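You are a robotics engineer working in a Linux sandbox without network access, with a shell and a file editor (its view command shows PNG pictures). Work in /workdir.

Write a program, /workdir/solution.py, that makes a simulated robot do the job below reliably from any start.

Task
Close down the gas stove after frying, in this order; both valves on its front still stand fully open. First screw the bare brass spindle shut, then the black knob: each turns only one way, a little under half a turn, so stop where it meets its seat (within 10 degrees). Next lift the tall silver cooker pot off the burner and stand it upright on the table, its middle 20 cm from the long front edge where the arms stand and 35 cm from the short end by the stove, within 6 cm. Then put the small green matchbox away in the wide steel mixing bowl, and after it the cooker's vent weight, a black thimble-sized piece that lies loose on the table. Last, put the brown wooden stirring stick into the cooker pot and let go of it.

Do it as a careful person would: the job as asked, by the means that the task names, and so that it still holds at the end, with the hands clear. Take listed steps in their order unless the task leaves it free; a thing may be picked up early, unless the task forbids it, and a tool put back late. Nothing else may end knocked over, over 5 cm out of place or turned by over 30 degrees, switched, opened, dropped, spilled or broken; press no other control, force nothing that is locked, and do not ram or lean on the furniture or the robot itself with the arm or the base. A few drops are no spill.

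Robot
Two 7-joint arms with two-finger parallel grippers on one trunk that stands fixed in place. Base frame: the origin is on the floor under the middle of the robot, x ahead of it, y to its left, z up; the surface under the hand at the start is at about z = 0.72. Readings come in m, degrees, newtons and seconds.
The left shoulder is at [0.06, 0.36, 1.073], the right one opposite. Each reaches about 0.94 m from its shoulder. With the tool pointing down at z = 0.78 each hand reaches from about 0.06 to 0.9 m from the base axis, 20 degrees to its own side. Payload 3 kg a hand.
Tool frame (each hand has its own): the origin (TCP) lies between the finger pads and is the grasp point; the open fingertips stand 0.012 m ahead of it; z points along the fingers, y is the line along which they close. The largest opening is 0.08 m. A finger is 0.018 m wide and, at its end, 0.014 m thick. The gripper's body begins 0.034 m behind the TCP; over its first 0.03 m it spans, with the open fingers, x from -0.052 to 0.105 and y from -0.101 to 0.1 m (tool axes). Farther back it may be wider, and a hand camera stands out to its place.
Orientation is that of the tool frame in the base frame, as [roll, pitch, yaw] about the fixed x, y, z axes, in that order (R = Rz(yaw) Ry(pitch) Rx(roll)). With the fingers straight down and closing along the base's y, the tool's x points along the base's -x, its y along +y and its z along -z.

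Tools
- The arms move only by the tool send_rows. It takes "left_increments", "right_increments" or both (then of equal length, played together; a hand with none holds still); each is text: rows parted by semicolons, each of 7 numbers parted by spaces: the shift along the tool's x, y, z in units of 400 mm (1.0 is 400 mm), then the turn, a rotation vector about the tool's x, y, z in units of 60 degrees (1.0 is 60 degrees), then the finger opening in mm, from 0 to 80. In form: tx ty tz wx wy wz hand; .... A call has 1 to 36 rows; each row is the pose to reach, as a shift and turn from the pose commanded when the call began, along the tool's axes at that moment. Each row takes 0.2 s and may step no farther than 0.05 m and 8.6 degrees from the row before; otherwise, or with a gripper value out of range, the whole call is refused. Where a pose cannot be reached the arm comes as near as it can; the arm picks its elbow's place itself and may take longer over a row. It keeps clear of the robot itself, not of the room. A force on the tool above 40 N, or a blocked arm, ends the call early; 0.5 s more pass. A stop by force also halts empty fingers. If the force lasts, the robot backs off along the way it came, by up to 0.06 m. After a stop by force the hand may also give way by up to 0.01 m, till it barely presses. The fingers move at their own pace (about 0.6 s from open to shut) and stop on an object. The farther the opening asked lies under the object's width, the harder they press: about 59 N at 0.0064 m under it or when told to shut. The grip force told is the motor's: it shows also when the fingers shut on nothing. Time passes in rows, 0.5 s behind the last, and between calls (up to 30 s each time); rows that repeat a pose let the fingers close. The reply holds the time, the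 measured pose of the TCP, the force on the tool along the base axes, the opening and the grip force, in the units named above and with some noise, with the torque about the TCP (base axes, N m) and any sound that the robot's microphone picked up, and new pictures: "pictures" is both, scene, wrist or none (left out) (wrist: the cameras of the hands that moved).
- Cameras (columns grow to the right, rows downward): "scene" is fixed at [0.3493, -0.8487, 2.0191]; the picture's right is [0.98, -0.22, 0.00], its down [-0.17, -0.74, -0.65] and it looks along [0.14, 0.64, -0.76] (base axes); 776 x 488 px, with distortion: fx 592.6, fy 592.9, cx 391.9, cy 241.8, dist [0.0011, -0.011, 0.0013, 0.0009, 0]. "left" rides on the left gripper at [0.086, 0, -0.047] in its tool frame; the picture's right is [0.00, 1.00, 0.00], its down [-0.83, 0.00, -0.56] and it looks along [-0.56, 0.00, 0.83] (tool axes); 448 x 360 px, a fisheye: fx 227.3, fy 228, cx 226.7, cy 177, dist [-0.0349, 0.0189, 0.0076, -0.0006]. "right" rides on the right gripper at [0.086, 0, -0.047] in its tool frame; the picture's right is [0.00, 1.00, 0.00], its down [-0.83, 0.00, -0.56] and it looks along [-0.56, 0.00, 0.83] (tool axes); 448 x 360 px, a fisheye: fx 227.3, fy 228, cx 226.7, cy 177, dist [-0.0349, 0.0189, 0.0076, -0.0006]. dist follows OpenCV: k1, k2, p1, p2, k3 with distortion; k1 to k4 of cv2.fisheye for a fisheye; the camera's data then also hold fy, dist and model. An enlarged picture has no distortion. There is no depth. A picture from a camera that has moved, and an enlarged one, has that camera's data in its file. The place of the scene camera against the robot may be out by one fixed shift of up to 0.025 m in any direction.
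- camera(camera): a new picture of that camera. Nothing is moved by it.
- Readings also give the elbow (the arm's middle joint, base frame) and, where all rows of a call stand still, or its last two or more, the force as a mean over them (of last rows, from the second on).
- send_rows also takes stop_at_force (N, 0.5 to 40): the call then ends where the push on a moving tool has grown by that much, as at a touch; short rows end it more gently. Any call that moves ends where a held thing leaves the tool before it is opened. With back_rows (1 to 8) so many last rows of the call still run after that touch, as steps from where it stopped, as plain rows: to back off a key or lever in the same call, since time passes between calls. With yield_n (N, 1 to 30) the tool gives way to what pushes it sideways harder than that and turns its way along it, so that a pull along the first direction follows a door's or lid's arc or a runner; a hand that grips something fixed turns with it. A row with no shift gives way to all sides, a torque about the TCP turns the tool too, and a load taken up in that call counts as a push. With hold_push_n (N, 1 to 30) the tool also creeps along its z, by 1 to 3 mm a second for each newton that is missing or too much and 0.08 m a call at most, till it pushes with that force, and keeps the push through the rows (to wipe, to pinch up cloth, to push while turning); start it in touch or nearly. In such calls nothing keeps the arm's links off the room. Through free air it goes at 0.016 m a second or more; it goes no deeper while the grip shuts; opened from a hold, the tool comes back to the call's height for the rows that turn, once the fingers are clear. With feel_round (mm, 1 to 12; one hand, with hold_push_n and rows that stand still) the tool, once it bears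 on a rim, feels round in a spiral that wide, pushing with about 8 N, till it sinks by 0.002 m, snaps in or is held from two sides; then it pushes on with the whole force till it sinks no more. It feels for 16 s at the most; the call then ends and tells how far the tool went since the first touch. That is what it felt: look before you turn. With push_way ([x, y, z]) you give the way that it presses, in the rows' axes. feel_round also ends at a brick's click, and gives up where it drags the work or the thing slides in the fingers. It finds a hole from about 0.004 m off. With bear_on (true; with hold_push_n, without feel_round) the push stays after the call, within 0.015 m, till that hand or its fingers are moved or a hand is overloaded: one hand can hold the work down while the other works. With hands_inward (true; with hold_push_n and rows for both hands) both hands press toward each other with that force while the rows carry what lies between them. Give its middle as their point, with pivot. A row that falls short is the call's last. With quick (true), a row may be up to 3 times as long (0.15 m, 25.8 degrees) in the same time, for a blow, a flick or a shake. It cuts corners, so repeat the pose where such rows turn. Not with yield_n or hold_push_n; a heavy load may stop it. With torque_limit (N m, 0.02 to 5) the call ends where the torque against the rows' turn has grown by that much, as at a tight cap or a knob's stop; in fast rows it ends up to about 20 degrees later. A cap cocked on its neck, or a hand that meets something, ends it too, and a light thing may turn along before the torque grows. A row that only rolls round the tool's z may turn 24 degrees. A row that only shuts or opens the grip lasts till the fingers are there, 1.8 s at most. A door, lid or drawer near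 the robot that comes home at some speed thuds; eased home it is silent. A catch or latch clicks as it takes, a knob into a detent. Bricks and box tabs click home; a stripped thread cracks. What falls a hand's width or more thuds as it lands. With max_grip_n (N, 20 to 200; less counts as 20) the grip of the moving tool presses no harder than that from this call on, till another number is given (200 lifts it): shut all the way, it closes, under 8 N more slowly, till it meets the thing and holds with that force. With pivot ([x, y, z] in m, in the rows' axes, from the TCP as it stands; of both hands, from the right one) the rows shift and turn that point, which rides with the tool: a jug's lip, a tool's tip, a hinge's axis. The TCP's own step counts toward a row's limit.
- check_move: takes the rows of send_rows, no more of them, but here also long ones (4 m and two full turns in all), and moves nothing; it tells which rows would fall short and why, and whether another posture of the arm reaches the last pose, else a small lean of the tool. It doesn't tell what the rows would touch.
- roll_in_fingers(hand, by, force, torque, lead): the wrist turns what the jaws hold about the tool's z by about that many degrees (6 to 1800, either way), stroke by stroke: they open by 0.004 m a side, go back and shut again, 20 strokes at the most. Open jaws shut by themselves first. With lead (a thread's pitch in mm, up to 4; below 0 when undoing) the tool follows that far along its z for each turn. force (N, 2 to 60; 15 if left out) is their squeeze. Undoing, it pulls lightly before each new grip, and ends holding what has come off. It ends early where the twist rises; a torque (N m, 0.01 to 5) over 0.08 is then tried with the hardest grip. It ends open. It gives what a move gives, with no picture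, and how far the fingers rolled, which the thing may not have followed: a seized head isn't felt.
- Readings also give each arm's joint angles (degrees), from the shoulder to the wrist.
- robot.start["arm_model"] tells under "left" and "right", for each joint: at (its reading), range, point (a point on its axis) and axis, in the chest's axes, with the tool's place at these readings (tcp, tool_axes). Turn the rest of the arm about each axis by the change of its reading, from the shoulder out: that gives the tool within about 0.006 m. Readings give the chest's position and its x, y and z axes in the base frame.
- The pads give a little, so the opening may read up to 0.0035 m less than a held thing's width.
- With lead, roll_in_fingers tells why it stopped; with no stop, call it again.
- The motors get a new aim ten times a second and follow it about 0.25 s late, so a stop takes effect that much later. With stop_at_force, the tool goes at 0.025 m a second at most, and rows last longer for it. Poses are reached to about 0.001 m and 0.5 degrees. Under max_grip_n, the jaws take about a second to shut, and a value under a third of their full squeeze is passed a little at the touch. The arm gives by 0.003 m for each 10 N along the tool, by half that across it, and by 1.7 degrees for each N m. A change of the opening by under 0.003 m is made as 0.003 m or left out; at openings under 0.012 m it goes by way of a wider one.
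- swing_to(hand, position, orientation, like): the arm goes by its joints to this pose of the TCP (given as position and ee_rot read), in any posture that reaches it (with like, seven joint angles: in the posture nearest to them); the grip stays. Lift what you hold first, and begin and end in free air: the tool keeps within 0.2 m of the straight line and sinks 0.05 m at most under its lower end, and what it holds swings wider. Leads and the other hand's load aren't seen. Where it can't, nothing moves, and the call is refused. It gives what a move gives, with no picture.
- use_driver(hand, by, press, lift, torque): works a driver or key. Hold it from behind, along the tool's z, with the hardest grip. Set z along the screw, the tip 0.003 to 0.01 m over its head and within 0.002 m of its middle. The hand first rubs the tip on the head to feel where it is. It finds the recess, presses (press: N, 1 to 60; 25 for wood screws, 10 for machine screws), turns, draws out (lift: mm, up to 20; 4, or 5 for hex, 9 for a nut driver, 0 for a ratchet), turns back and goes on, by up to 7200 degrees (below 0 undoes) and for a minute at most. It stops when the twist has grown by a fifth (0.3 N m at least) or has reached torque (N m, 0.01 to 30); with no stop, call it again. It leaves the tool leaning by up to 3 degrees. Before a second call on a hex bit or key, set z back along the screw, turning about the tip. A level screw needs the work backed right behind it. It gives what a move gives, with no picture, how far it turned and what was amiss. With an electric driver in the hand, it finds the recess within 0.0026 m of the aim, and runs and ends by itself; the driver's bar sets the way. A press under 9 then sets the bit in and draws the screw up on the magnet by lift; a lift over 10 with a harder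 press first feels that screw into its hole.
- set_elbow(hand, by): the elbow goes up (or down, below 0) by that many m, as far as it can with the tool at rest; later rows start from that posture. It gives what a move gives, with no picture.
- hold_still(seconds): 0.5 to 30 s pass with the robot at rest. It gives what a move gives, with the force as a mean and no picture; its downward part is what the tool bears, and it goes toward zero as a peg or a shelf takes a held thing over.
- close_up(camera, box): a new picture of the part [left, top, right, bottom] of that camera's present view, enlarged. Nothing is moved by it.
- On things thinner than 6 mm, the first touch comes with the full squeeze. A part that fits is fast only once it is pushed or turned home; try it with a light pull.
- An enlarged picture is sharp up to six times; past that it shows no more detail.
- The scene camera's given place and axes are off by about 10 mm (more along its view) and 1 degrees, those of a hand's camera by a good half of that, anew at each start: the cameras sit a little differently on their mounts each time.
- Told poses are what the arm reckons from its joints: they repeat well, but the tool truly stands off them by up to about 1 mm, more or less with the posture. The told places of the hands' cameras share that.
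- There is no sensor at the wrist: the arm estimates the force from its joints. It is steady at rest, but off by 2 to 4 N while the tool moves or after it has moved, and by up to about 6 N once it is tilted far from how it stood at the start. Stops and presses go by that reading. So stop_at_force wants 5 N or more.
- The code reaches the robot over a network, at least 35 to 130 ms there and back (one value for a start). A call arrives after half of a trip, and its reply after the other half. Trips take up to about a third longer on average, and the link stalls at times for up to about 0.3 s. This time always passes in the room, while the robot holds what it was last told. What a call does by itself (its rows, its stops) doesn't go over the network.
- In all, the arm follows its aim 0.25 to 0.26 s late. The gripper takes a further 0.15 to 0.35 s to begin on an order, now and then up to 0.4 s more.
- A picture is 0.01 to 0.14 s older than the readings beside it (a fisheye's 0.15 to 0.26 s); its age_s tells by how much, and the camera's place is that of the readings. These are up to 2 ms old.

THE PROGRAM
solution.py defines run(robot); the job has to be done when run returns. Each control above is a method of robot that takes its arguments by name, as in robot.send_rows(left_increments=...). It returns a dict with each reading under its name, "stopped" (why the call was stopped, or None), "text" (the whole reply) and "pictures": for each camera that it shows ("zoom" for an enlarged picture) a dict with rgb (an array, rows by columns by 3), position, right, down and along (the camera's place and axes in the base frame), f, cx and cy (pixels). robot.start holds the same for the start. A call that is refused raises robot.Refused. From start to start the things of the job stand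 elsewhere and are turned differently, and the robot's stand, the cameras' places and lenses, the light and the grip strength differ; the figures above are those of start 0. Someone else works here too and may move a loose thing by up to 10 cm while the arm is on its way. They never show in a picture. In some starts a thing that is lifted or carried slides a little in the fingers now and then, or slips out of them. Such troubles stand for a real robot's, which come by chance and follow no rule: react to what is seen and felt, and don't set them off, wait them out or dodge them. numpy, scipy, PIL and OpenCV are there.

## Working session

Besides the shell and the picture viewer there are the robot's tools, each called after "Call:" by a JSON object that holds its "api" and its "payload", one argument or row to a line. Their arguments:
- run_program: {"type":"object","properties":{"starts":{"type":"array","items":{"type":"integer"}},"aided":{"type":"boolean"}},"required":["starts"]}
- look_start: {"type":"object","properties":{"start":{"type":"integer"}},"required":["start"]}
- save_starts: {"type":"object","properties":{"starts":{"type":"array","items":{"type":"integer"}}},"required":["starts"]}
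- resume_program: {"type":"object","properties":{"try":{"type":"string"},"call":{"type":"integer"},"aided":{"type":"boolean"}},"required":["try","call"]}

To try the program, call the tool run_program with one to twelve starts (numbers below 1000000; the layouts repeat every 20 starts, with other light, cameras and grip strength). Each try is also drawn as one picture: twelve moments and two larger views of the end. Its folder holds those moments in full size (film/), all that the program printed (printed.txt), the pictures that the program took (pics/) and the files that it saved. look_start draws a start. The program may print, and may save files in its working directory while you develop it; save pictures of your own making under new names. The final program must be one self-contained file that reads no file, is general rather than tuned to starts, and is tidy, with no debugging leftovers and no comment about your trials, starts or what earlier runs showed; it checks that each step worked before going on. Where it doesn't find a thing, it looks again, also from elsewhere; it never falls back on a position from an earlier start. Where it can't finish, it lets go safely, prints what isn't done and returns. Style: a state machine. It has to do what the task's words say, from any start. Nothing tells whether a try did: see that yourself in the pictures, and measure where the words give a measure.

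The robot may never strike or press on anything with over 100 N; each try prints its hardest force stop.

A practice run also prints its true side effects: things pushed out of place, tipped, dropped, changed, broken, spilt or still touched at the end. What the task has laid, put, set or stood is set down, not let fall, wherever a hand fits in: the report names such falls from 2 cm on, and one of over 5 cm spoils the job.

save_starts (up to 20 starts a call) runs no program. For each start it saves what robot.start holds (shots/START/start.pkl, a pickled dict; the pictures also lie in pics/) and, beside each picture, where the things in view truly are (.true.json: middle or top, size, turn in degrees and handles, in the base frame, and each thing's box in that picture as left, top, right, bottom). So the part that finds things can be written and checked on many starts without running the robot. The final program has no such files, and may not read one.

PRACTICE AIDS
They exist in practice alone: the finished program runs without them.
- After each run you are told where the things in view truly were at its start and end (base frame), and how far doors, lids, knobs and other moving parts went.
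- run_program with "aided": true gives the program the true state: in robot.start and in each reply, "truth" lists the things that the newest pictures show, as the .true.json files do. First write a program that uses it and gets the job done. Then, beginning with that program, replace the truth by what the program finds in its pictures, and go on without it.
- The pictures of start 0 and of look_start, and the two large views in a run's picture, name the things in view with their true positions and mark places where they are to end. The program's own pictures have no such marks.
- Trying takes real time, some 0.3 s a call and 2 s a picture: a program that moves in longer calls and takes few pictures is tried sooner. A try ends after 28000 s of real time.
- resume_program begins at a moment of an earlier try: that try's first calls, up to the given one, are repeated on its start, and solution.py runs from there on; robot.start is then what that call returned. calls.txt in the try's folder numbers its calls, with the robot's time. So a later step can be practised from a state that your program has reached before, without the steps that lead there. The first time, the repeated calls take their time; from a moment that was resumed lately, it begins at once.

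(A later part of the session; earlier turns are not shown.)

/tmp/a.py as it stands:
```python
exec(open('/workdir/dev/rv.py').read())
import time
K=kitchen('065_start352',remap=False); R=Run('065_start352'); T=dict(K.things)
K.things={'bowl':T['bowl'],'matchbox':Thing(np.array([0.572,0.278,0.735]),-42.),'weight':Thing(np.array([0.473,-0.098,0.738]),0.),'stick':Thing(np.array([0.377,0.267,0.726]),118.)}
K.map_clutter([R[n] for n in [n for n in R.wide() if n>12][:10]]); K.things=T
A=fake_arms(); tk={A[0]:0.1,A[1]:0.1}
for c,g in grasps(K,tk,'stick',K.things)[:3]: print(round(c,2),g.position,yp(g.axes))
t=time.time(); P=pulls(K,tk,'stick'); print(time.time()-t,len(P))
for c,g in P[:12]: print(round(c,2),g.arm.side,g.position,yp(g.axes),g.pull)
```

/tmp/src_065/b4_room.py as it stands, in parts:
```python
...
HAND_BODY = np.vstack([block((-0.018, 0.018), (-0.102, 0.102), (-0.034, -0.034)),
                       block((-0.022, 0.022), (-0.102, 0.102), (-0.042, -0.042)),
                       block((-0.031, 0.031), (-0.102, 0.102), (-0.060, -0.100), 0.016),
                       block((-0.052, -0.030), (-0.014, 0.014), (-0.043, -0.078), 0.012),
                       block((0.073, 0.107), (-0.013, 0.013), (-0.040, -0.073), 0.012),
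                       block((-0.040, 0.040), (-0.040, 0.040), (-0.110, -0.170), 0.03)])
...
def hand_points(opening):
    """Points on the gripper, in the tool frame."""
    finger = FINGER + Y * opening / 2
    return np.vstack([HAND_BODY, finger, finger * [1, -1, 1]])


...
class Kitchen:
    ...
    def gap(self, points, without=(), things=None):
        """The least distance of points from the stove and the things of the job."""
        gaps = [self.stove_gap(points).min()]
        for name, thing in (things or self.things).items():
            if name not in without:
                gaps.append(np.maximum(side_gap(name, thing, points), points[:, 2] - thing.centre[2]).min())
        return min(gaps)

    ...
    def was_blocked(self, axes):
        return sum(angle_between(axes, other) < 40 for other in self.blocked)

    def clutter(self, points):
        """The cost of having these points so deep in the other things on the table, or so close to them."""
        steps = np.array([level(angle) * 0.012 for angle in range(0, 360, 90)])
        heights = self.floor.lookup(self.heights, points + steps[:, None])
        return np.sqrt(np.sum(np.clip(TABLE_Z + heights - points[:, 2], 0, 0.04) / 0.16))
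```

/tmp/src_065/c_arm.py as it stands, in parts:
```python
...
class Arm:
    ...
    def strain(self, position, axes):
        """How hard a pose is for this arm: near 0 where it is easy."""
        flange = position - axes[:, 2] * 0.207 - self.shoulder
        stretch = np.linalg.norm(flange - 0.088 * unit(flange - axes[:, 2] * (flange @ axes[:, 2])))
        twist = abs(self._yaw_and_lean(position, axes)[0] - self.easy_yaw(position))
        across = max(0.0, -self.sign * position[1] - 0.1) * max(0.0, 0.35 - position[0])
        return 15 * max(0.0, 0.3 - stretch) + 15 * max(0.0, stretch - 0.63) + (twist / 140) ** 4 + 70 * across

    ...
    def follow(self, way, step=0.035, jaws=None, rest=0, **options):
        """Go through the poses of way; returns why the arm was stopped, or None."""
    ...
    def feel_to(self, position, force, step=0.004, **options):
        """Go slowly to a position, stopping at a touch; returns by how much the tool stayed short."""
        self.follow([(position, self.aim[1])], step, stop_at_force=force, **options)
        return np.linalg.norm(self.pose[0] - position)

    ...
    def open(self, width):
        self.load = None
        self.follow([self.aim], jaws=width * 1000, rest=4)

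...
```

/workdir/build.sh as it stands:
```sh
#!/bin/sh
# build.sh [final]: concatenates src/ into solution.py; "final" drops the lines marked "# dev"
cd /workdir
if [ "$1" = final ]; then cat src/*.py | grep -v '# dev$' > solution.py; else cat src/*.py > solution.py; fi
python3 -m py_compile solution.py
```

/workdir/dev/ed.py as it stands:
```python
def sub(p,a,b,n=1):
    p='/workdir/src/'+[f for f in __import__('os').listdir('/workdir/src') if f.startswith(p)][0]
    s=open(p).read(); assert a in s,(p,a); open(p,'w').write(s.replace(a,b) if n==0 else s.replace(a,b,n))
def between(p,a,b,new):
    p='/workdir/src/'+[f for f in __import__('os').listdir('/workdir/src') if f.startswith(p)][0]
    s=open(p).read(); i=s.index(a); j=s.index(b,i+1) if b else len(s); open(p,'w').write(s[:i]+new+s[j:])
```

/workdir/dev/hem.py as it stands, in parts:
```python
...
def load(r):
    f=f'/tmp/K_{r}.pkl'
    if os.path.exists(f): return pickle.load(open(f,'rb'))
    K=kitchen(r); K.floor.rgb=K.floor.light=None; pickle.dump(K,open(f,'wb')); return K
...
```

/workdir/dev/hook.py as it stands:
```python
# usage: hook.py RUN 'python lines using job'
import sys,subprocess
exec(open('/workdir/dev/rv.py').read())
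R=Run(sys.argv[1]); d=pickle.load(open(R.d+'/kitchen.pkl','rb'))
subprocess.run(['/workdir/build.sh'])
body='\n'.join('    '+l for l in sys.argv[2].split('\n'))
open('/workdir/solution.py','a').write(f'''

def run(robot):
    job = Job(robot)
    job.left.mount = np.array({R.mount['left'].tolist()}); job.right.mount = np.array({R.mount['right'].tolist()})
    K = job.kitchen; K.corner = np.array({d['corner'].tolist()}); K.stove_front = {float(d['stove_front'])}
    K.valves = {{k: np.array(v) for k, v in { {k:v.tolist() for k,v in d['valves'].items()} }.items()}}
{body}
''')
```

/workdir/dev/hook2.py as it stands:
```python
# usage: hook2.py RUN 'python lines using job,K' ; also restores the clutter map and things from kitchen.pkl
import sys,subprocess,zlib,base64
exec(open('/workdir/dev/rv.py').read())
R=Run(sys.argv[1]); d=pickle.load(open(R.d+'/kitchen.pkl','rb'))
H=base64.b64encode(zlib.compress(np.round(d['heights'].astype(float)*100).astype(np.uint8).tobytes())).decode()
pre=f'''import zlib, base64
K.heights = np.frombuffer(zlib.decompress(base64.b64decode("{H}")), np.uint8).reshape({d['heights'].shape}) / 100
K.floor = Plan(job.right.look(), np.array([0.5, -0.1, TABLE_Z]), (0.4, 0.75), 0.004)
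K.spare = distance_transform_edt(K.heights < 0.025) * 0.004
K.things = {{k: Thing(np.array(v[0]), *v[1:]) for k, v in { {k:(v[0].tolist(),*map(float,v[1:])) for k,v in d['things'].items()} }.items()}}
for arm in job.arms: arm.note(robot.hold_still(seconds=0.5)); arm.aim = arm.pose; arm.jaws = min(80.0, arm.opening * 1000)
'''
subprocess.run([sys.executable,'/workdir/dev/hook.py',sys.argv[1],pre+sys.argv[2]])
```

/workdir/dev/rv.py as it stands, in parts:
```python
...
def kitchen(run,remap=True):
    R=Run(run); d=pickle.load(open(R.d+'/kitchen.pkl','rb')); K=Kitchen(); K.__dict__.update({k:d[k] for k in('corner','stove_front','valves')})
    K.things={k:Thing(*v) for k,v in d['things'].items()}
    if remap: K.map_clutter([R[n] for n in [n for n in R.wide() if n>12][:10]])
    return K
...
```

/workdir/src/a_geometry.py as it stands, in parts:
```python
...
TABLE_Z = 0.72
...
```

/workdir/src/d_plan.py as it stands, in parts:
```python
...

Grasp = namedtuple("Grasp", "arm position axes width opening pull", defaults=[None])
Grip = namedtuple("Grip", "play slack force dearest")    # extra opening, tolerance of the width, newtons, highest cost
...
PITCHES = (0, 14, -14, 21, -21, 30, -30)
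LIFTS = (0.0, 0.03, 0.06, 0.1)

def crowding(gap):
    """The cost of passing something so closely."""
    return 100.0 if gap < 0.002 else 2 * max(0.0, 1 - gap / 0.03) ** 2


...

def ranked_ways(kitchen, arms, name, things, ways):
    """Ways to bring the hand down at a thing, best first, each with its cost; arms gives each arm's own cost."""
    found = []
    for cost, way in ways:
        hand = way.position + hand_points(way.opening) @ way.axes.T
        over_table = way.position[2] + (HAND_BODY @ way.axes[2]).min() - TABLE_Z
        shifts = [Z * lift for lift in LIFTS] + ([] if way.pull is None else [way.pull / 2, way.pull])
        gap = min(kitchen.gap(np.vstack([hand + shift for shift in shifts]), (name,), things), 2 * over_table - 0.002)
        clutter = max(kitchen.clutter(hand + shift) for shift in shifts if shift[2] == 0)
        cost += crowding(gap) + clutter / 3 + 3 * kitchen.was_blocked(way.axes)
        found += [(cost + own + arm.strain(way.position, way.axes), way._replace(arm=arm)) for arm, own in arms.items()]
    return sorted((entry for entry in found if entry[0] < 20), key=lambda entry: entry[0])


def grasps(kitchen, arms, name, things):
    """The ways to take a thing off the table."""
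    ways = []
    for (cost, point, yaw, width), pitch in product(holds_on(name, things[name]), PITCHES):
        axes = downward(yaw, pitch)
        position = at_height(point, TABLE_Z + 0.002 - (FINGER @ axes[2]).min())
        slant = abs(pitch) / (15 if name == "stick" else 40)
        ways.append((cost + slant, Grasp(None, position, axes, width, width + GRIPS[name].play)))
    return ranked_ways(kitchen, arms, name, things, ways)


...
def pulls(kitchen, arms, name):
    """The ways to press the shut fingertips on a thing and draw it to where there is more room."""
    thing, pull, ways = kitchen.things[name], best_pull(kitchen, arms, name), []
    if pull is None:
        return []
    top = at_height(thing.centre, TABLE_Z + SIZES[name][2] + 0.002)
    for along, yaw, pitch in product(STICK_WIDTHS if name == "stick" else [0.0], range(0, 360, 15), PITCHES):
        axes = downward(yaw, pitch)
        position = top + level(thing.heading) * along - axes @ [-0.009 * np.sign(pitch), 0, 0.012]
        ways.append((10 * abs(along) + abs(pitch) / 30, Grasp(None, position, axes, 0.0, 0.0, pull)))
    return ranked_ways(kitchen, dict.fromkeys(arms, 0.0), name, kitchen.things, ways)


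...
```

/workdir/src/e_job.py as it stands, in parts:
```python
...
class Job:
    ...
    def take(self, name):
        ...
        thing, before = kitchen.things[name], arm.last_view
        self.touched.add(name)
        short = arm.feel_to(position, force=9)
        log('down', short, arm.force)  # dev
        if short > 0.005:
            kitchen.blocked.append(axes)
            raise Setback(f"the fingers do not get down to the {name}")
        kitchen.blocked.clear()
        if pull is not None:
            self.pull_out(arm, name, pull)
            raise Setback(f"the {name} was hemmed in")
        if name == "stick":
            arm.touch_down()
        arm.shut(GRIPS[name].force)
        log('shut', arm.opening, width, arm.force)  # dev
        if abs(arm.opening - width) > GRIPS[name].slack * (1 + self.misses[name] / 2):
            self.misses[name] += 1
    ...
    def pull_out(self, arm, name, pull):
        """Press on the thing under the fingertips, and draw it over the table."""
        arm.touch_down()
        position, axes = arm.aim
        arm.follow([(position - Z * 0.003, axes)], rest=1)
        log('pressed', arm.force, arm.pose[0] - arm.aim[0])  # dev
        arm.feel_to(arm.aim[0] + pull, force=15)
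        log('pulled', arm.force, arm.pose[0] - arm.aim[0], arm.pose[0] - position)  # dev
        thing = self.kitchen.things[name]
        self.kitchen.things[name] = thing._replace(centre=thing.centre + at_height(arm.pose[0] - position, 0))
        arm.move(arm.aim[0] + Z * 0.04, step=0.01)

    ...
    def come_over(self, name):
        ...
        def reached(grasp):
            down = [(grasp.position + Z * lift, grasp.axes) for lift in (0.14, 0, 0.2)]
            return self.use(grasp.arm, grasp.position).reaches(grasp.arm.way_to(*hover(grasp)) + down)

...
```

```bash
cd /workdir && cut -c1-220 runs/066_start352/log.txt
```

```text
STATE calibrate
STATE stick
grasp stick right [ 0.386 -0.575  0.734] [(0.1, 'r', True), (0.78, 'r', False), (1.03, 'r', False)] 90 0
spot right stick (array([ 0.477, -0.474,  0.726]), 89) 
grasp stick right [ 0.4755 -0.554   0.743 ] [(2.44, 'r', True), (2.47, 'r', False), (2.52, 'r', False)] 30 0
spot right stick (array([ 0.4742, -0.4724,  0.726 ]), 89) 
grasp stick right [ 0.4794 -0.3935  0.7454] [(2.43, 'r', True), (2.43, 'r', False), (2.49, 'r', False)] -15 -21
spot right stick (array([ 0.471 , -0.4694,  0.726 ]), 88) 
stays [0.0030315954684943]
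down 0.0005 [ 1.  -4.3 -0.3]
touch 0.003 -0.3 4.2 0.7435
pressed [-2.8 -4.9 13.2] [-0.0014  0.0003  0.0021]
pulled [ 0.4 -3.1 -0.7] [0.0513 0.0299 0.0008] [-0.0353 -0.0201 -0.0022]
short right [ 0.3906 -0.4405  0.7815] [51.8 30.   0.3] 0.8 [4.6, 21.8, -9.1, 164.8, 2.7, -26.2, 9.6]
short right [ 0.3906 -0.4405  0.7815] [6.  2.7 1.6] 0.5 [-7.7, 21.1, -4.1, 171.2, 0.4, -32.9, 4.3]
short right [ 0.3906 -0.4405  0.7815] [2.9 1.1 1.6] 0.5 [-8.6, 20.9, -4.2, 171.5, -0.9, -32.8, 4.2]
SETBACK stick the right arm does not reach [ 0.39 -0.44  0.78]
STATE stick
    cm right [ 0.4335 -0.5694  0.934 ] 9 right hand would fall short: row 4, 5, 6, 7, 8, 9 (row 4: joint 6, 7 at its end (1 is at the shoulder); short by 0.02 m and 27.0 degrees; another posture of the arm reaches the la
    cm right [ 0.4335 -0.5694  0.9358] 9 right hand would fall short: row 3, 4, 5, 6, 7, 8, 9 (row 3: joint 6, 7 at its end (1 is at the shoulder); short by 0.007 m and 7.0 degrees; another posture of the arm reaches the
    cm right [ 0.4335 -0.5694  0.9364] 9 right hand would fall short: row 3, 4, 5, 6, 7, 8, 9 (row 3: joint 6, 7 at its end (1 is at the shoulder); short by 0.02 m and 13.0 degrees; another posture of the arm reaches the
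    cm right [ 0.4335 -0.5694  0.934 ] 8 right hand would fall short: row 3, 4, 5, 6, 8 (row 3: joint 5, 6 at its end (1 is at the shoulder); short by 0.012 m and 13.0 degrees; another posture of the arm reaches the last
    cm right [ 0.4335 -0.5694  0.9358] 8 right hand would fall short: row 3, 4, 5, 6, 7, 8 (row 3: joint 5, 6 at its end (1 is at the shoulder); short by 0.03 m and 20.0 degrees; another posture of the arm reaches the la
    cm right [ 0.4335 -0.5694  0.9358] 10 right hand would fall short: row 4, 5, 6, 7, 8, 9, 10 (row 4: joint 6, 7 at its end (1 is at the shoulder); short by 0.014 m and 23.0 degrees; another posture of the arm reaches 
    cm right [ 0.4335 -0.5694  0.9364] 9 right hand would fall short: row 4, 5, 6, 7, 8, 9 (row 4: joint 5, 6 at its end (1 is at the shoulder); short by 0.044 m and 26.0 degrees; another posture of the arm reaches the l
    cm right [ 0.4335 -0.5694  0.9369] 9 right hand would fall short: row 3, 4, 5, 6, 7, 8, 9 (row 3: joint 5, 6 at its end (1 is at the shoulder); short by 0.007 m and 3.0 degrees; another posture of the arm reaches the
    cm right [ 0.4335 -0.5694  0.9364] 10 right hand would fall short: row 4, 5, 6, 7, 8, 9, 10 (row 4: joint 5, 6, 7 at its end (1 is at the shoulder); short by 0.014 m and 21.0 degrees; another posture of the arm reach
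    cm right [ 0.4335 -0.5694  0.9358] 9 right hand would fall short: row 3, 4, 5, 6, 9 (row 3: joint 6 at its end (1 is at the shoulder); short by 0.008 m and 10.0 degrees; another posture of the arm reaches the last po
    cm right [ 0.438  -0.4095  0.934 ] 9 right hand would fall short: row 4, 5, 6, 7, 8, 9 (row 4: joint 6, 7 at its end (1 is at the shoulder); short by 0.02 m and 27.0 degrees; another posture of the arm reaches the la
    cm right [ 0.438  -0.4095  0.934 ] 8 right hand would fall short: row 3, 4, 5, 8 (row 3: joint 5, 6 at its end (1 is at the shoulder); short by 0.012 m and 13.0 degrees; another posture of the arm reaches the last po
    cm right [ 0.438  -0.4095  0.9358] 9 right hand would fall short: row 4, 5, 6, 7, 8, 9 (row 4: joint 6, 7 at its end (1 is at the shoulder); short by 0.014 m and 23.0 degrees; another posture of the arm reaches the l
    cm right [ 0.4335 -0.5694  0.9364] 9 right hand would fall short: row 3, 4, 5, 6, 7, 8, 9 (row 3: joint 5, 6 at its end (1 is at the shoulder); short by 0.008 m and 8.0 degrees; another posture of the arm reaches the
    cm right [ 0.438  -0.4095  0.9358] 8 right hand would fall short: row 3, 4, 5, 8 (row 3: joint 6 at its end (1 is at the shoulder); short by 0.008 m and 10.0 degrees; another posture of the arm reaches the last pose)
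    cm right [ 0.4335 -0.5694  0.9369] 10 right hand would fall short: row 4, 5, 6, 7, 8, 9, 10 (row 4: joint 5, 6 at its end (1 is at the shoulder); short by 0.021 m and 25.0 degrees; another posture of the arm reaches 
    cm right [ 0.438  -0.4095  0.9364] 9 right hand would fall short: row 4, 5, 6, 7, 8, 9 (row 4: joint 5, 6, 7 at its end (1 is at the shoulder); short by 0.014 m and 21.0 degrees; another posture of the arm reaches th
    cm right [ 0.438  -0.4095  0.9364] 8 right hand would fall short: row 3, 4, 5, 8 (row 3: joint 5, 6 at its end (1 is at the shoulder); short by 0.008 m and 8.0 degrees; another posture of the arm reaches the last pos
    cm right [ 0.438  -0.4095  0.9358] 10 right hand would fall short: row 3, 4, 5, 6, 7, 8, 9, 10 (row 3: joint 6, 7 at its end (1 is at the shoulder); short by 0.007 m and 7.0 degrees; another posture of the arm reache
    cm right [ 0.438  -0.4095  0.9369] 9 right hand would fall short: row 4, 5, 6, 7, 8, 9 (row 4: joint 5, 6 at its end (1 is at the shoulder); short by 0.021 m and 25.0 degrees; another posture of the arm reaches the l
    cm right [ 0.438  -0.4095  0.9358] 9 right hand would fall short: row 3, 4, 5, 6, 9 (row 3: joint 5, 6 at its end (1 is at the shoulder); short by 0.03 m and 20.0 degrees; another posture of the arm reaches the last 
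park right [-153.6, 14.0, 134.3, 141.7, 163.5, -32.8, -174.9]
SWUNG right [-1.1, -18.7, -46.2, 115.9, -13.9, 77.6, -42.7] [ 0.3506 -0.7596  1.1796]
    cm left [ 0.438  -0.4095  0.934 ] 13 left hand would fall short: row 9, 10, 11, 12, 13 (row 9: the arm is stretched; short by 0.141 m and 10.0 degrees; no clear posture reaches the last pose from here)
grasp stick right [ 0.438  -0.4095  0.7364] [(2.1, 'r', False), (2.55, 'r', False), (2.83, 'r', False)] 88 -21
spot right stick (array([ 0.4701, -0.4844,  0.726 ]), 91) 
grasp stick right [ 0.4738 -0.5615  0.7454] [(1.68, 'r', True), (1.9, 'r', False), (1.9, 'r', False)] 45 -21
spot right stick (array([ 0.4665, -0.4834,  0.726 ]), 91) 
grasp stick right [ 0.4678 -0.5634  0.743 ] [(1.8, 'r', True), (1.93, 'r', False), (1.93, 'r', False)] 45 0
spot right stick (array([ 0.4681, -0.4819,  0.726 ]), 91) 
stays [0.0026693420792847766]
down 0.0014 [-2.2 -1.6 -0.8]
touch 0.004 -0.8 3.0 0.7412
pressed [ 0.  -0.6  1.9] [0.0005 0.0006 0.002 ]
pulled [-0.4 -0.3  3.2] [0.001  0.0006 0.0018] [-0.0856 -0.0494 -0.0012]
SETBACK stick the stick was hemmed in
STATE stick
grasp stick right [ 0.3839 -0.6113  0.734 ] [(0.13, 'r', True), (0.72, 'r', False), (1.06, 'r', False)] 91 0
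spot right stick (array([ 0.4021, -0.5243,  0.726 ]), 90) 
grasp stick right [ 0.402  -0.6043  0.734 ] [(0.19, 'r', True), (0.84, 'r', False), (1.04, 'r', False)] 90 0
spot right stick (array([ 0.4031, -0.5238,  0.726 ]), 90) 
stays [0.0011390082273221784]
down 0.0003 [-0.7 -4.4  0.1]
touch 0.003 0.1 3.4 0.7323
shut 0.0159 0.016 [-1.1 -1.7 -1. ]
film 0
STATE stick
place stick [0.3894 0.0638 0.8437] [1.25] 105 36
spot right pot (array([0.377, 0.119, 0.855]), 0) [0.81, 0.24, 0.15]
lowered 0.0019 [-1.  -1.8 -0.3] 0.0159
STATE stick
spot right pot (array([0.376, 0.12 , 0.855]), 0) [0.8, 0.14, 0.11]
lies_in stick [(array([ 0.0028, -0.0081, -0.08  ]), 107)]
STATE review
park right [8.0, -21.7, -53.2, 115.1, -17.6, 79.0, -39.9]
```

View /workdir/runs/066_start352/film.png

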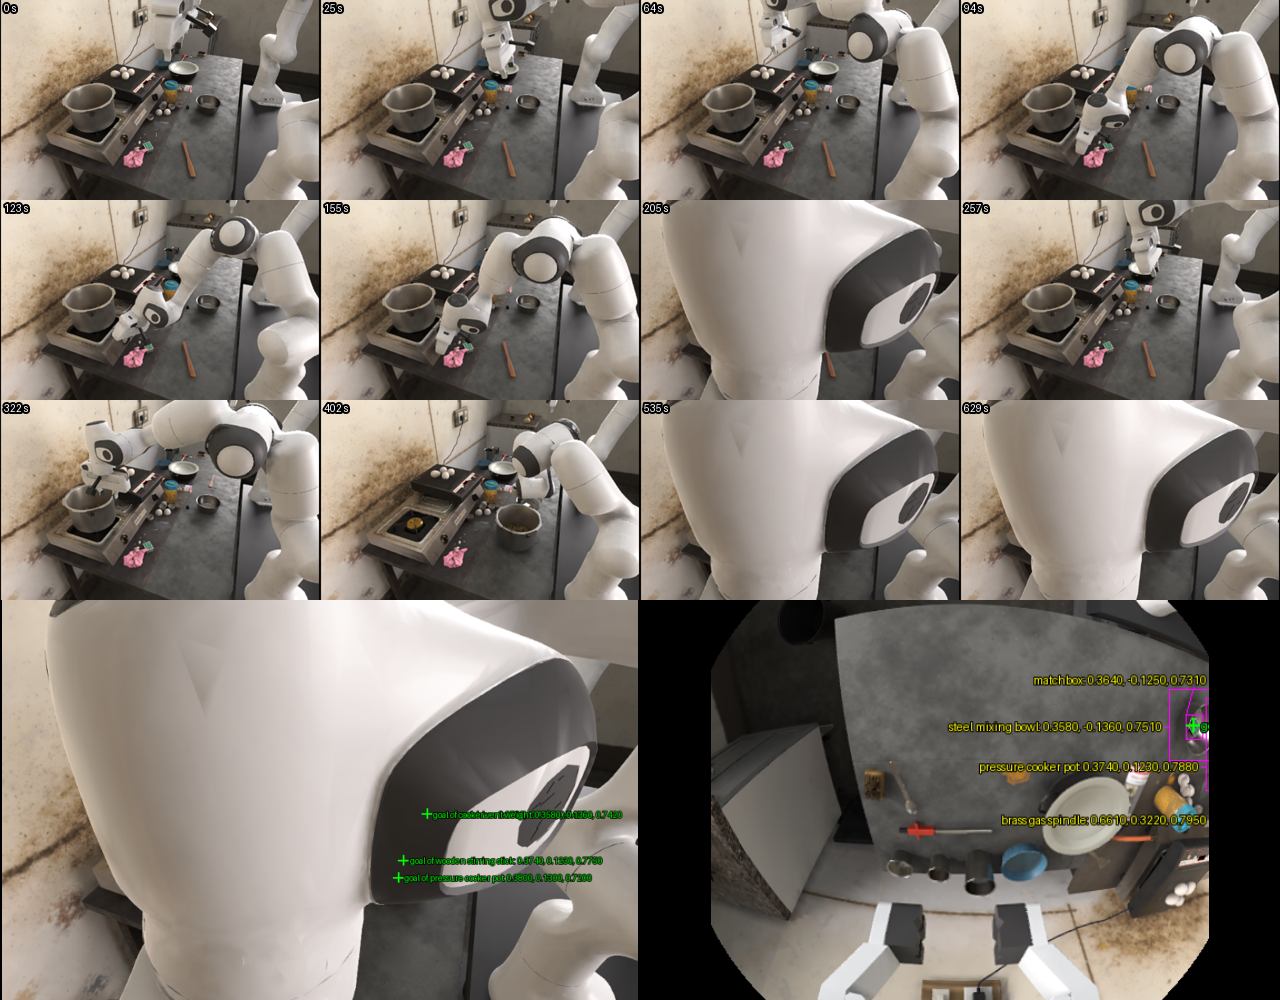

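```bash
cd /workdir && cat > /tmp/e.py <<'E'
exec(open('/workdir/dev/ed.py').read())
sub('d','Grasp = namedtuple("Grasp", "arm position axes width opening pull", defaults=[None])','Grasp = namedtuple("Grasp", "arm position axes width opening pull", defaults=[np.zeros(3)])')
between('d','def ranked_ways(','def grasps(','''def ranked_ways(kitchen, arms, name, things, ways):
    """Ways to bring the hand down at a thing, best first, each with its cost; arms gives each arm's own cost."""
    found = []
    for cost, way in ways:
        hand = hand_points(way.opening) @ way.axes.T
        path = np.linspace(way.position, way.position + way.pull, 3 if way.pull.any() else 1)
        swept = np.vstack([point + hand for point in (*path, *(way.position + Z * lift for lift in LIFTS))])
        over_table = way.position[2] + (HAND_BODY @ way.axes[2]).min() - TABLE_Z
        cost += crowding(min(kitchen.gap(swept, (name,), things), 2 * over_table - 0.002))
        cost += max(kitchen.clutter(point + hand) for point in path) / 3 + 3 * kitchen.was_blocked(way.axes)
        found += [(cost + own + max(arm.strain(point, way.axes) for point in path), way._replace(arm=arm))
                  for arm, own in arms.items()]
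    return sorted((entry for entry in found if entry[0] < 20), key=lambda entry: entry[0])


''')
sub('d','LIFTS = (0.0, 0.03, 0.06, 0.1)','LIFTS = (0.03, 0.06, 0.1)')
sub('d','10 * abs(along) + abs(pitch) / 30','10 * abs(along) + abs(pitch) / 20')
sub('e','if pull is not None:','if pull.any():')
sub('e','''            down = [(grasp.position + Z * lift, grasp.axes) for lift in (0.14, 0, 0.2)]
''','''            down = [(grasp.position + shift, grasp.axes) for shift in (Z * 0.14, 0, grasp.pull, grasp.pull + Z * 0.2)]
''')
E
python3 /tmp/e.py && ./build.sh && python3 /tmp/a.py | head -8; grep -n "STATE\|aside" runs/064_start345/log.txt | head -20; python3 - <<'E'
import pickle
for r in ('064_start345','064_start341'):
    d=pickle.load(open(f'/workdir/runs/{r}/kitchen.pkl','rb')); print(r,d['things'])
E
grep -n "close_up\|camera" runs/064_start341/calls.txt | sed -n 20,60p | tr '\n' ';'
```

```text
4.97 [ 0.4746 -0.553   0.734 ] (89, 0)
5.51 [ 0.4746 -0.553   0.7358] (89, -14)
5.8 [ 0.4746 -0.553   0.7364] (89, -21)
2.1919076442718506 1680
2.4 right [ 0.4746 -0.553   0.743 ] (30, 0) [-0.0866 -0.05    0.    ]
2.57 right [ 0.4746 -0.553   0.743 ] (15, 0) [-0.0866 -0.05    0.    ]
2.68 right [ 0.4746 -0.553   0.743 ] (45, 0) [-0.0866 -0.05    0.    ]
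2.78 right [ 0.4797 -0.5501  0.7448] (30, -14) [-0.0866 -0.05    0.    ]
1:STATE calibrate
4:STATE survey
20:STATE spindle
36:STATE knob
57:STATE make_room
77:aside stick [0.4655 0.422  0.7381] 0
79:STATE pot
87:STATE matchbox
95:STATE matchbox
99:STATE matchbox
102:STATE weight
132:STATE weight
136:STATE weight
139:STATE stick
147:STATE stick
151:STATE stick
154:STATE review
064_start345 {'bowl': (array([ 0.3831, -0.0836,  0.782 ]), 0.0, 0.0), 'matchbox': (array([0.57068127, 0.27525693, 0.735     ]), 138.01277542114258, np.float64(-0.005999999999999978)), 'stick': (array([0.28078593, 0.34762908, 0.726     ]), -173.04202543785996, 0.0), 'weight': (array([ 0.2058, -0.2192,  0.738 ]), 0.0, 0.0)}
064_start341 {'bowl': (array([ 0.3325, -0.1445,  0.782 ]), 0.0, 0.0), 'matchbox': (array([0.57166851, 0.22469836, 0.735     ]), 138.01277542114258, np.float64(-0.005999999999999978)), 'stick': (array([0.24648976, 0.22583534, 0.726     ]), 146.16413725833755, 0.0), 'weight': (array([ 0.4064, -0.2866,  0.738 ]), 0.0, 0.0)}
32:32 38.2 s camera;33:33 38.5 s close_up;36:36 46.4 s camera;39:39 54.9 s camera;42:42 64.3 s camera;45:45 73.0 s camera;49:49 83.0 s camera;50:50 83.1 s close_up;52:52 85.7 s camera;53:53 85.8 s close_up;56:56 89.1 s camera;57:57 89.2 s close_up;63:63 100.8 s camera;64:64 100.9 s close_up;70:70 112.7 s camera;71:71 112.8 s close_up;77:77 124.8 s camera;78:78 124.9 s close_up;84:84 136.7 s camera;85:85 136.8 s close_up;91:91 148.2 s camera;92:92 148.3 s close_up;98:98 159.7 s camera;99:99 159.8 s close_up;103:103 172.8 s camera;104:104 172.9 s close_up;106:106 175.6 s camera;107:107 175.7 s close_up;121:121 197.9 s camera;122:122 198.0 s close_up;124:124 200.7 s camera;125:125 200.8 s close_up;138:138 222.9 s camera;139:139 223.0 s close_up;141:141 225.8 s camera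;142:142 225.9 s close_up;144:144 230.1 s camera;145:145 230.6 s close_up;149:149 239.8 s camera;152:152 240.9 s camera;155:155 247.3 s camera;
```

```bash
cd /workdir && python3 dev/hook2.py 064_start341 'global best_pull, PITCHES
job.ways_to_take = lambda name: pulls(K, job.takers(name), name)
job.touched.add("weight")
for name, tests in (("stick", [(0, 0), (-21, 0), (14, 90), (21, 180), (-14, 270)]), ("weight", [(0, 180), (-21, 0), (21, 270), (14, 90)]), ("matchbox", [(-21, 180), (0, 180), (21, 270)])):
    for pitch, angle in tests:
        PITCHES = (pitch,); best_pull = lambda *a: level(angle) * 0.05
        before = K.things[name]
        try:
            job.take(name)
        except Setback as e:
            job.back_off(); msg = str(e)
        arm = min(job.arms, key=lambda a: apart(a.aim[0], before.centre))
        v = arm.look_from(before.centre + Z * 0.27 + [-0.02, 0, 0], downward(arm.easy_yaw(before.centre), 15))
        t = job.spot(arm, v, name, before.centre, 0.12)
        print(name, pitch, angle, msg, t and np.round((t.centre - before.centre) * 1000), t and round(wrap(t.heading - before.heading, 180)))
        if t is None: job.search({name})
job.let_go()'
```

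```text
(no output)
```

Call:
{"api": "resume_program", "payload": {
  "try": "runs/064_start341",
  "call": 45
}}

```text
start 341: the program ran to its end; ended at 506 s after 274 calls; force stops 3, the hardest at 43 N; side effects: none; picture: runs/067_start341/film.png
truly, at the start (base frame, m): brass gas spindle middle [0.661, 0.272, 0.795], turned to 160.0 degrees (shut 0.0, open 160.0); black gas knob middle [0.661, -0.092, 0.795], turned to 160.0 degrees (shut 0.0, open 160.0); pressure cooker pot middle [0.833, 0.253, 0.913], turned -90.0 degrees; cooking table top [0.535, -0.316, 0.72], turned -90.0 degrees; matchbox middle [0.572, 0.228, 0.727], turned -42.0 degrees; steel mixing bowl middle [0.332, -0.146, 0.751], turned 29.0 degrees; cooker vent weight middle [0.407, -0.288, 0.729], turned 47.0 degrees; wooden stirring stick middle [0.248, 0.229, 0.724], turned -34.0 degrees; blue jar lid middle [0.598, -0.189, 0.838], turned -90.0 degrees; power key middle [0.694, -0.147, 0.898], slid to -0.0 (shut 0.0, open 0.002)
truly, at the end (base frame, m): brass gas spindle middle [0.661, 0.272, 0.795], turned to 160.0 degrees (shut 0.0, open 160.0); black gas knob middle [0.661, -0.092, 0.795], turned to 160.0 degrees (shut 0.0, open 160.0); pressure cooker pot middle [0.833, 0.253, 0.913], turned -90.0 degrees; cooking table top [0.535, -0.316, 0.72], turned -90.0 degrees; matchbox middle [0.478, 0.184, 0.727], turned -40.0 degrees; steel mixing bowl middle [0.332, -0.146, 0.751], turned 29.0 degrees; cooker vent weight middle [0.408, -0.336, 0.729], turned 47.0 degrees; wooden stirring stick middle [0.256, 0.228, 0.724], turned -29.0 degrees
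truly, parts that move: brass gas spindle turns from 0 (shut) to 160 (open) degrees: 160 at the start, 160 to 160 on the way, 160 at the end; black gas knob turns from 0 (shut) to 160 (open) degrees: 160 at the start, 160 to 160 on the way, 160 at the end; power key slides from 0 (shut) to 2 (open) mm: -0 at the start, -0 to -0 on the way, -0 at the end; plus key slides from 0 (shut) to 2 (open) mm: -0 at the start, -0 to -0 on the way, -0 at the end; minus key slides from 0 (shut) to 2 (open) mm: -0 at the start, -0 to -0 on the way, -0 at the end; matchbox tray slides from 0 (shut) to 36 (open) mm: 0 at the start, 0 to 0 on the way, 0 at the end
stick 0 0 the stick was hemmed in [8. 4. 0.] -1
stick -21 0 the stick was hemmed in [32. -1. -0.] -1
stick 14 90 the stick was hemmed in [ 1. 31.  0.] 3
stick 21 180 the stick was hemmed in [-32.   0.   0.] 0
stick -14 270 the stick was hemmed in [ -2. -31.  -0.] 4
weight 0 180 the weight was hemmed in [-1.  2.  0.] 0
weight -21 0 the weight was hemmed in [ 0. -0.  0.] 0
weight 21 270 the weight was hemmed in [  1. -48.   0.] 0
weight 14 90 the weight was hemmed in [-1. -1.  0.] 0
matchbox -21 180 the matchbox was hemmed in [-48.   0.   0.] -1
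matchbox 0 180 the matchbox was hemmed in [-47.   2.   0.] 2
matchbox 21 270 the matchbox was hemmed in [  1. -45.   0.] 0
```

```bash
cd /workdir && grep -v "cm \|cand\|^spot\|^stays\|^park" runs/067_start341/log.txt | cut -c1-200
```

```text
SWUNG left [24.2, -34.3, -62.3, 114.5, -30.0, 84.0, -29.9] [0.3499 0.7603 1.18  ]
grasp stick right [0.2756 0.2063 0.743 ] [(0.9, 'r', True), (0.9, 'r', False), (0.9, 'r', False)] 120 0
down 0.003 [ 0.4  0.9 -0.9]
touch 0.005 -0.9 8.5 0.7394
pressed [-0.8 -2.4  8.5] [-0.0001 -0.0014  0.002 ]
stop right stopped in row 6 (right hand): the force on the tool changed by as much as was asked; the commanded pose now lies on the row's line, as far along as the tool got [0.2893 0.2081 0.7394] [-2.
pulled [-2.  -1.6  1.3] [0. 0. 0.] [ 0.0138 -0.0009 -0.001 ]
grasp stick right [0.2841 0.214  0.7454] [(1.93, 'r', True), (1.94, 'r', False), (1.94, 'r', False)] 75 -21
grasp stick right [0.277  0.216  0.7454] [(2.0, 'r', True), (2.0, 'r', False), (2.0, 'r', False)] 75 -21
grasp stick right [0.2814 0.2132 0.7454] [(1.95, 'r', True), (1.95, 'r', False), (1.96, 'r', False)] 75 -21
down 0.0005 [ 1.   2.  -1.2]
touch 0.006 -1.2 1.9 0.7413
pressed [0.  2.2 1.1] [0.0001 0.0001 0.0019]
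pulled [-0.9  1.5  3.6] [ 0.     -0.0001  0.0015] [ 0.05   -0.0001 -0.0015]
grasp stick right [0.3198 0.2055 0.7448] [(1.38, 'r', True), (1.39, 'r', False), (1.4, 'r', False)] 150 14
down 0.0005 [-1.5 -0.1  0.2]
touch 0.005 0.2 6.7 0.7405
pressed [-0.8 -1.6  4.3] [0.0002 0.0001 0.0019]
pulled [ 0.6 -1.2  6.6] [0.0008 0.0007 0.0016] [ 0.0008  0.0507 -0.0014]
SWUNG right [-0.8, -18.8, -46.6, 115.8, -13.6, 77.7, -43.2] [ 0.3499 -0.7602  1.1802]
grasp stick left [0.3509 0.2187 0.7454] [(2.01, 'l', True), (2.03, 'l', False), (2.06, 'l', False)] -30 21
grasp stick left [0.3517 0.2152 0.7454] [(1.97, 'l', True), (1.99, 'l', False), (2.03, 'l', False)] -30 21
down 0.0003 [0.2 0.2 2.1]
touch 0.004 2.1 15.1 0.7439
pressed [-0.5 -0.2  5.1] [ 0.0007 -0.0004  0.002 ]
pulled [ 3.7 -0.6  5.7] [ 0.0026 -0.0008  0.0018] [-0.0474 -0.0008 -0.0012]
grasp stick right [0.2877 0.2461 0.7448] [(1.71, 'r', True), (1.71, 'r', False), (1.72, 'r', False)] 60 -14
short right [0.2263 0.2096 0.949 ] [ 2.3 -0.3 -3.5] 0.7 [46.0, 14.0, 27.6, 126.4, -19.1, 29.3, 28.3]
down 0.0015 [-1.  1. -1.]
touch 0.006 -1.0 1.1 0.7411
pressed [-0.9  0.7  1.4] [0.0012 0.0008 0.0018]
pulled [-0.1  1.4  0. ] [0.0013 0.0009 0.0011] [ 0.0013 -0.0491 -0.0019]
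SWUNG right [-1.0, -18.7, -46.3, 115.7, -13.9, 77.9, -42.8] [ 0.3495 -0.76    1.1806]
grasp weight right [ 0.4064 -0.2866  0.752 ] [(1.06, 'l', False), (1.07, 'r', True), (1.18, 'r', False)] 135 0
down 0.0018 [ 0.3  0.8 -0.8]
touch 0.004 -0.8 4.2 0.7496
stop right stopped in row 2 (right hand): the force on the tool passed its limit at 40 N (the readings are from after the stop); the commanded pose is now the measured one [ 0.4072 -0.2883  0.7497] [0
pressed [0.5 0.6 0.6] [0. 0. 0.]
pulled [0.3 1.1 1.1] [ 0.0001 -0.0004  0.0001] [-0.0481  0.0001 -0.0008]
grasp weight right [ 0.4047 -0.281   0.7544] [(1.69, 'r', True), (2.01, 'r', False), (2.28, 'r', False)] 105 -21
down 0.0007 [ 0.2  0.7 -0.8]
touch 0.003 -0.8 4.1 0.7523
stop right stopped in row 2 (right hand): the force on the tool passed its limit at 40 N (the readings are from after the stop); the commanded pose is now the measured one [ 0.405  -0.2837  0.7522] [ 
pressed [ 0.1  1.5 -0.1] [0. 0. 0.]
pulled [ 0.1  0.8 -1.6] [ 0.0003  0.0007 -0.0001] [ 0.0506  0.0006 -0.0012]
grasp weight right [ 0.4022 -0.2839  0.7544] [(1.18, 'r', True), (1.2, 'r', False), (1.34, 'r', False)] -15 21
down 0.0008 [ 0.   1.2 -0.4]
touch 0.004 -0.4 3.5 0.7521
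pressed [-0.7  0.7  4.7] [0.0007 0.0005 0.002 ]
pulled [-1.4  4.7  5.7] [0.0009 0.0011 0.0021] [ 0.0009 -0.0489 -0.0009]
grasp weight right [ 0.402  -0.3301  0.7538] [(0.86, 'r', True), (1.0, 'r', False), (1.07, 'r', False)] -30 14
down 0.0006 [1.  0.5 0.4]
touch 0.005 0.4 5.2 0.7517
stop right stopped in row 2 (right hand): the force on the tool passed its limit at 43 N (the readings are from after the stop); the commanded pose is now the measured one [ 0.3998 -0.3319  0.7517] [-
pressed [-0.3  0.4  1.8] [0. 0. 0.]
pulled [ 0.7  1.  -1.4] [ 0.0002 -0.0001 -0.0005] [ 0.      0.0501 -0.0015]
grasp matchbox left [0.5758 0.2247 0.7514] [(3.26, 'l', True), (3.34, 'l', False), (3.46, 'l', False)] 0 -21
down 0.0026 [1.4 0.7 0.8]
touch 0.003 0.8 7.1 0.7495
pressed [-0.4  1.7  9.4] [0.0012 0.0015 0.0019]
pulled [ 4.  -0.2  7.5] [0.0032 0.0021 0.002 ] [-0.0468  0.0021 -0.001 ]
short left [0.527  0.225  0.7875] [ 0.5  2.1 -2.2] 0.3 [36.2, 26.7, -16.9, 148.5, 2.3, -13.8, 19.9]
grasp matchbox left [0.5239 0.2252 0.749 ] [(0.04, 'l', True), (0.26, 'l', False), (0.8, 'l', False)] 0 0
grasp matchbox left [0.525  0.2265 0.749 ] [(0.04, 'l', True), (0.34, 'l', False), (0.84, 'r', False)] 0 0
grasp matchbox left [0.5243 0.2248 0.749 ] [(0.04, 'l', True), (0.29, 'l', False), (0.8, 'l', False)] 0 0
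grasp matchbox left [0.5249 0.225  0.749 ] [(0.04, 'l', True), (0.33, 'l', False), (0.81, 'l', False)] 0 0
down 0.001 [ 0.2 -0.7  1.3]
touch 0.003 1.3 4.6 0.7472
pressed [-2.2 -0.7  6.6] [-0.0002 -0.0011  0.0019]
pulled [ 2.4 -0.6  4.1] [ 0.0009 -0.0002  0.0021] [-0.0491 -0.0002 -0.0009]
grasp matchbox left [0.4725 0.2284 0.7514] [(1.07, 'l', True), (1.11, 'l', False), (1.12, 'l', False)] -15 21
down 0.0008 [-0.3  0.6  1.5]
touch 0.004 1.5 7.2 0.7496
pressed [-1.5  0.2  6.1] [0.0007 0.0004 0.0022]
pulled [1.1 3.7 5.9] [0.0012 0.0011 0.002 ] [ 0.0012 -0.0489 -0.001 ]
```

```bash
cd /workdir && cat > /tmp/e.py <<'E'
exec(open('/workdir/dev/ed.py').read())
sub('e','''        arm.follow([(position - Z * 0.003, axes)], rest=1)
''','''        arm.follow([(position - Z * 0.0025, axes)], step=0.0004)
''')
sub('e','''        arm.feel_to(arm.aim[0] + pull, force=15)
''','''        arm.feel_to(arm.aim[0] + pull, force=20)
''')
E
python3 /tmp/e.py; python3 dev/hook2.py 064_start341 'global best_pull, PITCHES
job.ways_to_take = lambda name: pulls(K, job.takers(name), name)
job.touched.add("weight")
for name, tests in (("weight", [(0, 180), (-21, 0), (21, 270), (14, 90), (0, 180), (-14, 0)]), ("stick", [(0, 0), (-21, 270), (0, 90), (21, 180), (-14, 270)])):
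    for pitch, angle in tests:
        PITCHES = (pitch,); best_pull = lambda *a: level(angle) * 0.1
        before = K.things[name]
        try:
            job.take(name)
        except Setback as e:
            job.back_off(); msg = str(e)
        arm = min(job.arms, key=lambda a: apart(a.aim[0], before.centre))
        v = arm.look_from(before.centre + Z * 0.27 + [-0.02, 0, 0], downward(arm.easy_yaw(before.centre), 15))
        t = job.spot(arm, v, name, before.centre, 0.12)
        print(name, pitch, angle, msg, t and np.round((t.centre - before.centre) * 1000), t and round(wrap(t.heading - before.heading, 180)))
        if t is None: job.search({name})
job.let_go()'
```

```text
(no output)
```

Call:
{"api": "resume_program", "payload": {
  "try": "runs/064_start341",
  "call": 45
}}

```text
start 341: the program ran to its end; ended at 449 s after 254 calls; force stops 1, the hardest at 42 N; side effects: none; picture: runs/068_start341/film.png
truly, at the start (base frame, m): brass gas spindle middle [0.661, 0.272, 0.795], turned to 160.0 degrees (shut 0.0, open 160.0); black gas knob middle [0.661, -0.092, 0.795], turned to 160.0 degrees (shut 0.0, open 160.0); pressure cooker pot middle [0.833, 0.253, 0.913], turned -90.0 degrees; cooking table top [0.535, -0.316, 0.72], turned -90.0 degrees; matchbox middle [0.572, 0.228, 0.727], turned -42.0 degrees; steel mixing bowl middle [0.332, -0.146, 0.751], turned 29.0 degrees; cooker vent weight middle [0.407, -0.288, 0.729], turned 47.0 degrees; wooden stirring stick middle [0.248, 0.229, 0.724], turned -34.0 degrees; blue jar lid middle [0.598, -0.189, 0.838], turned -90.0 degrees; power key middle [0.694, -0.147, 0.898], slid to -0.0 (shut 0.0, open 0.002)
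truly, at the end (base frame, m): brass gas spindle middle [0.661, 0.272, 0.795], turned to 160.0 degrees (shut 0.0, open 160.0); black gas knob middle [0.661, -0.092, 0.795], turned to 160.0 degrees (shut 0.0, open 160.0); pressure cooker pot middle [0.833, 0.253, 0.913], turned -90.0 degrees; cooking table top [0.535, -0.316, 0.72], turned -90.0 degrees; matchbox middle [0.572, 0.228, 0.727], turned -42.0 degrees; steel mixing bowl middle [0.332, -0.146, 0.751], turned 29.0 degrees; cooker vent weight middle [0.328, -0.32, 0.729], turned 44.0 degrees; wooden stirring stick middle [0.248, 0.26, 0.724], turned -34.0 degrees
truly, parts that move: brass gas spindle turns from 0 (shut) to 160 (open) degrees: 160 at the start, 160 to 160 on the way, 160 at the end; black gas knob turns from 0 (shut) to 160 (open) degrees: 160 at the start, 160 to 160 on the way, 160 at the end; power key slides from 0 (shut) to 2 (open) mm: -0 at the start, -0 to -0 on the way, -0 at the end; plus key slides from 0 (shut) to 2 (open) mm: -0 at the start, -0 to -0 on the way, -0 at the end; minus key slides from 0 (shut) to 2 (open) mm: -0 at the start, -0 to -0 on the way, -0 at the end; matchbox tray slides from 0 (shut) to 36 (open) mm: 0 at the start, 0 to 0 on the way, 0 at the end
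weight 0 180 the weight was hemmed in [-99.  -3.   0.] 0
weight -21 0 something is in the way above the weight [-1.  3.  0.] 0
weight 21 270 the weight was hemmed in [  6. -42.   0.] 0
weight 14 90 no hand gets at the weight [-1. -2.  0.] 0
weight 0 180 no hand gets at the weight [0. 2. 0.] 0
weight -14 0 the weight was hemmed in [16.  7.  0.] 0
stick 0 0 the stick was hemmed in [76. -0.  0.] -2
stick -21 270 the stick was hemmed in [  0. -34.  -0.] 4
stick 0 90 the stick was hemmed in [ 2. 72.  0.] -4
stick 21 180 the stick was hemmed in [-79.  -2.   0.] 2
stick -14 270 the stick was hemmed in [ 1. -1.  0.] 0
```

```bash
cd /workdir && grep "^stop\|^pressed\|^pulled\|^touch" runs/068_start341/log.txt | cut -c1-130
```

```text
touch 0.003 1.6 6.1 0.7504
pressed [-1.7  1.2  6.3] [-0.0005 -0.0009  0.0015]
pulled [ 1.7 -0.9  3.4] [ 0.0008 -0.0015  0.0016] [-0.0992 -0.0015 -0.0009]
touch 0.004 1.0 11.5 0.7524
pressed [-2.7 -4.1 28.4] [0.0009 0.0005 0.0015]
stop right stopped in row 15 (right hand): the force on the tool passed its limit at 42 N (the readings are from after the stop); 
pulled [0.2 0.4 0.4] [0. 0. 0.] [ 0.0065 -0.0477 -0.0009]
touch 0.004 -0.1 3.9 0.7522
pressed [ 0.4 -0.2  3.1] [0.0002 0.     0.0016]
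pulled [-2.1 -0.8  0.1] [0.0009 0.0002 0.0002] [ 0.1009  0.0002 -0.0023]
touch 0.004 0.2 4.9 0.7404
pressed [-0.9 -0.3  4.2] [-0.001   0.0014  0.0016]
pulled [-2.5  0.5  5.4] [-0.0012  0.0007  0.0015] [ 0.0988  0.0007 -0.001 ]
touch 0.006 -1.5 3.4 0.7413
pressed [0.7 2.1 1.5] [-0.0006 -0.0004  0.0015]
pulled [0.  1.2 1. ] [ 0.     -0.0007  0.0003] [ 0.     -0.1007 -0.0022]
touch 0.006 0.1 4.8 0.7387
pressed [ 0.2 -0.1  1.9] [-0.0007  0.0008  0.0015]
pulled [ 1.  -1.4  3.1] [ 0.0005 -0.0004  0.0012] [ 0.0005  0.0996 -0.0013]
touch 0.003 1.8 8.1 0.7436
pressed [-1.3  1.1  8. ] [-0.0003 -0.001   0.0015]
pulled [ 6.2 -1.9  6.6] [ 0.0022 -0.0017  0.0016] [-0.0978 -0.0017 -0.0009]
touch 0.001 -0.8 9.5 0.7451
pressed [-0.3  1.1  0.8] [0.0005 0.0005 0.0015]
pulled [ 0.5  1.6 -0.3] [0.001  0.0008 0.0001] [ 0.001  -0.0992 -0.0024]
```

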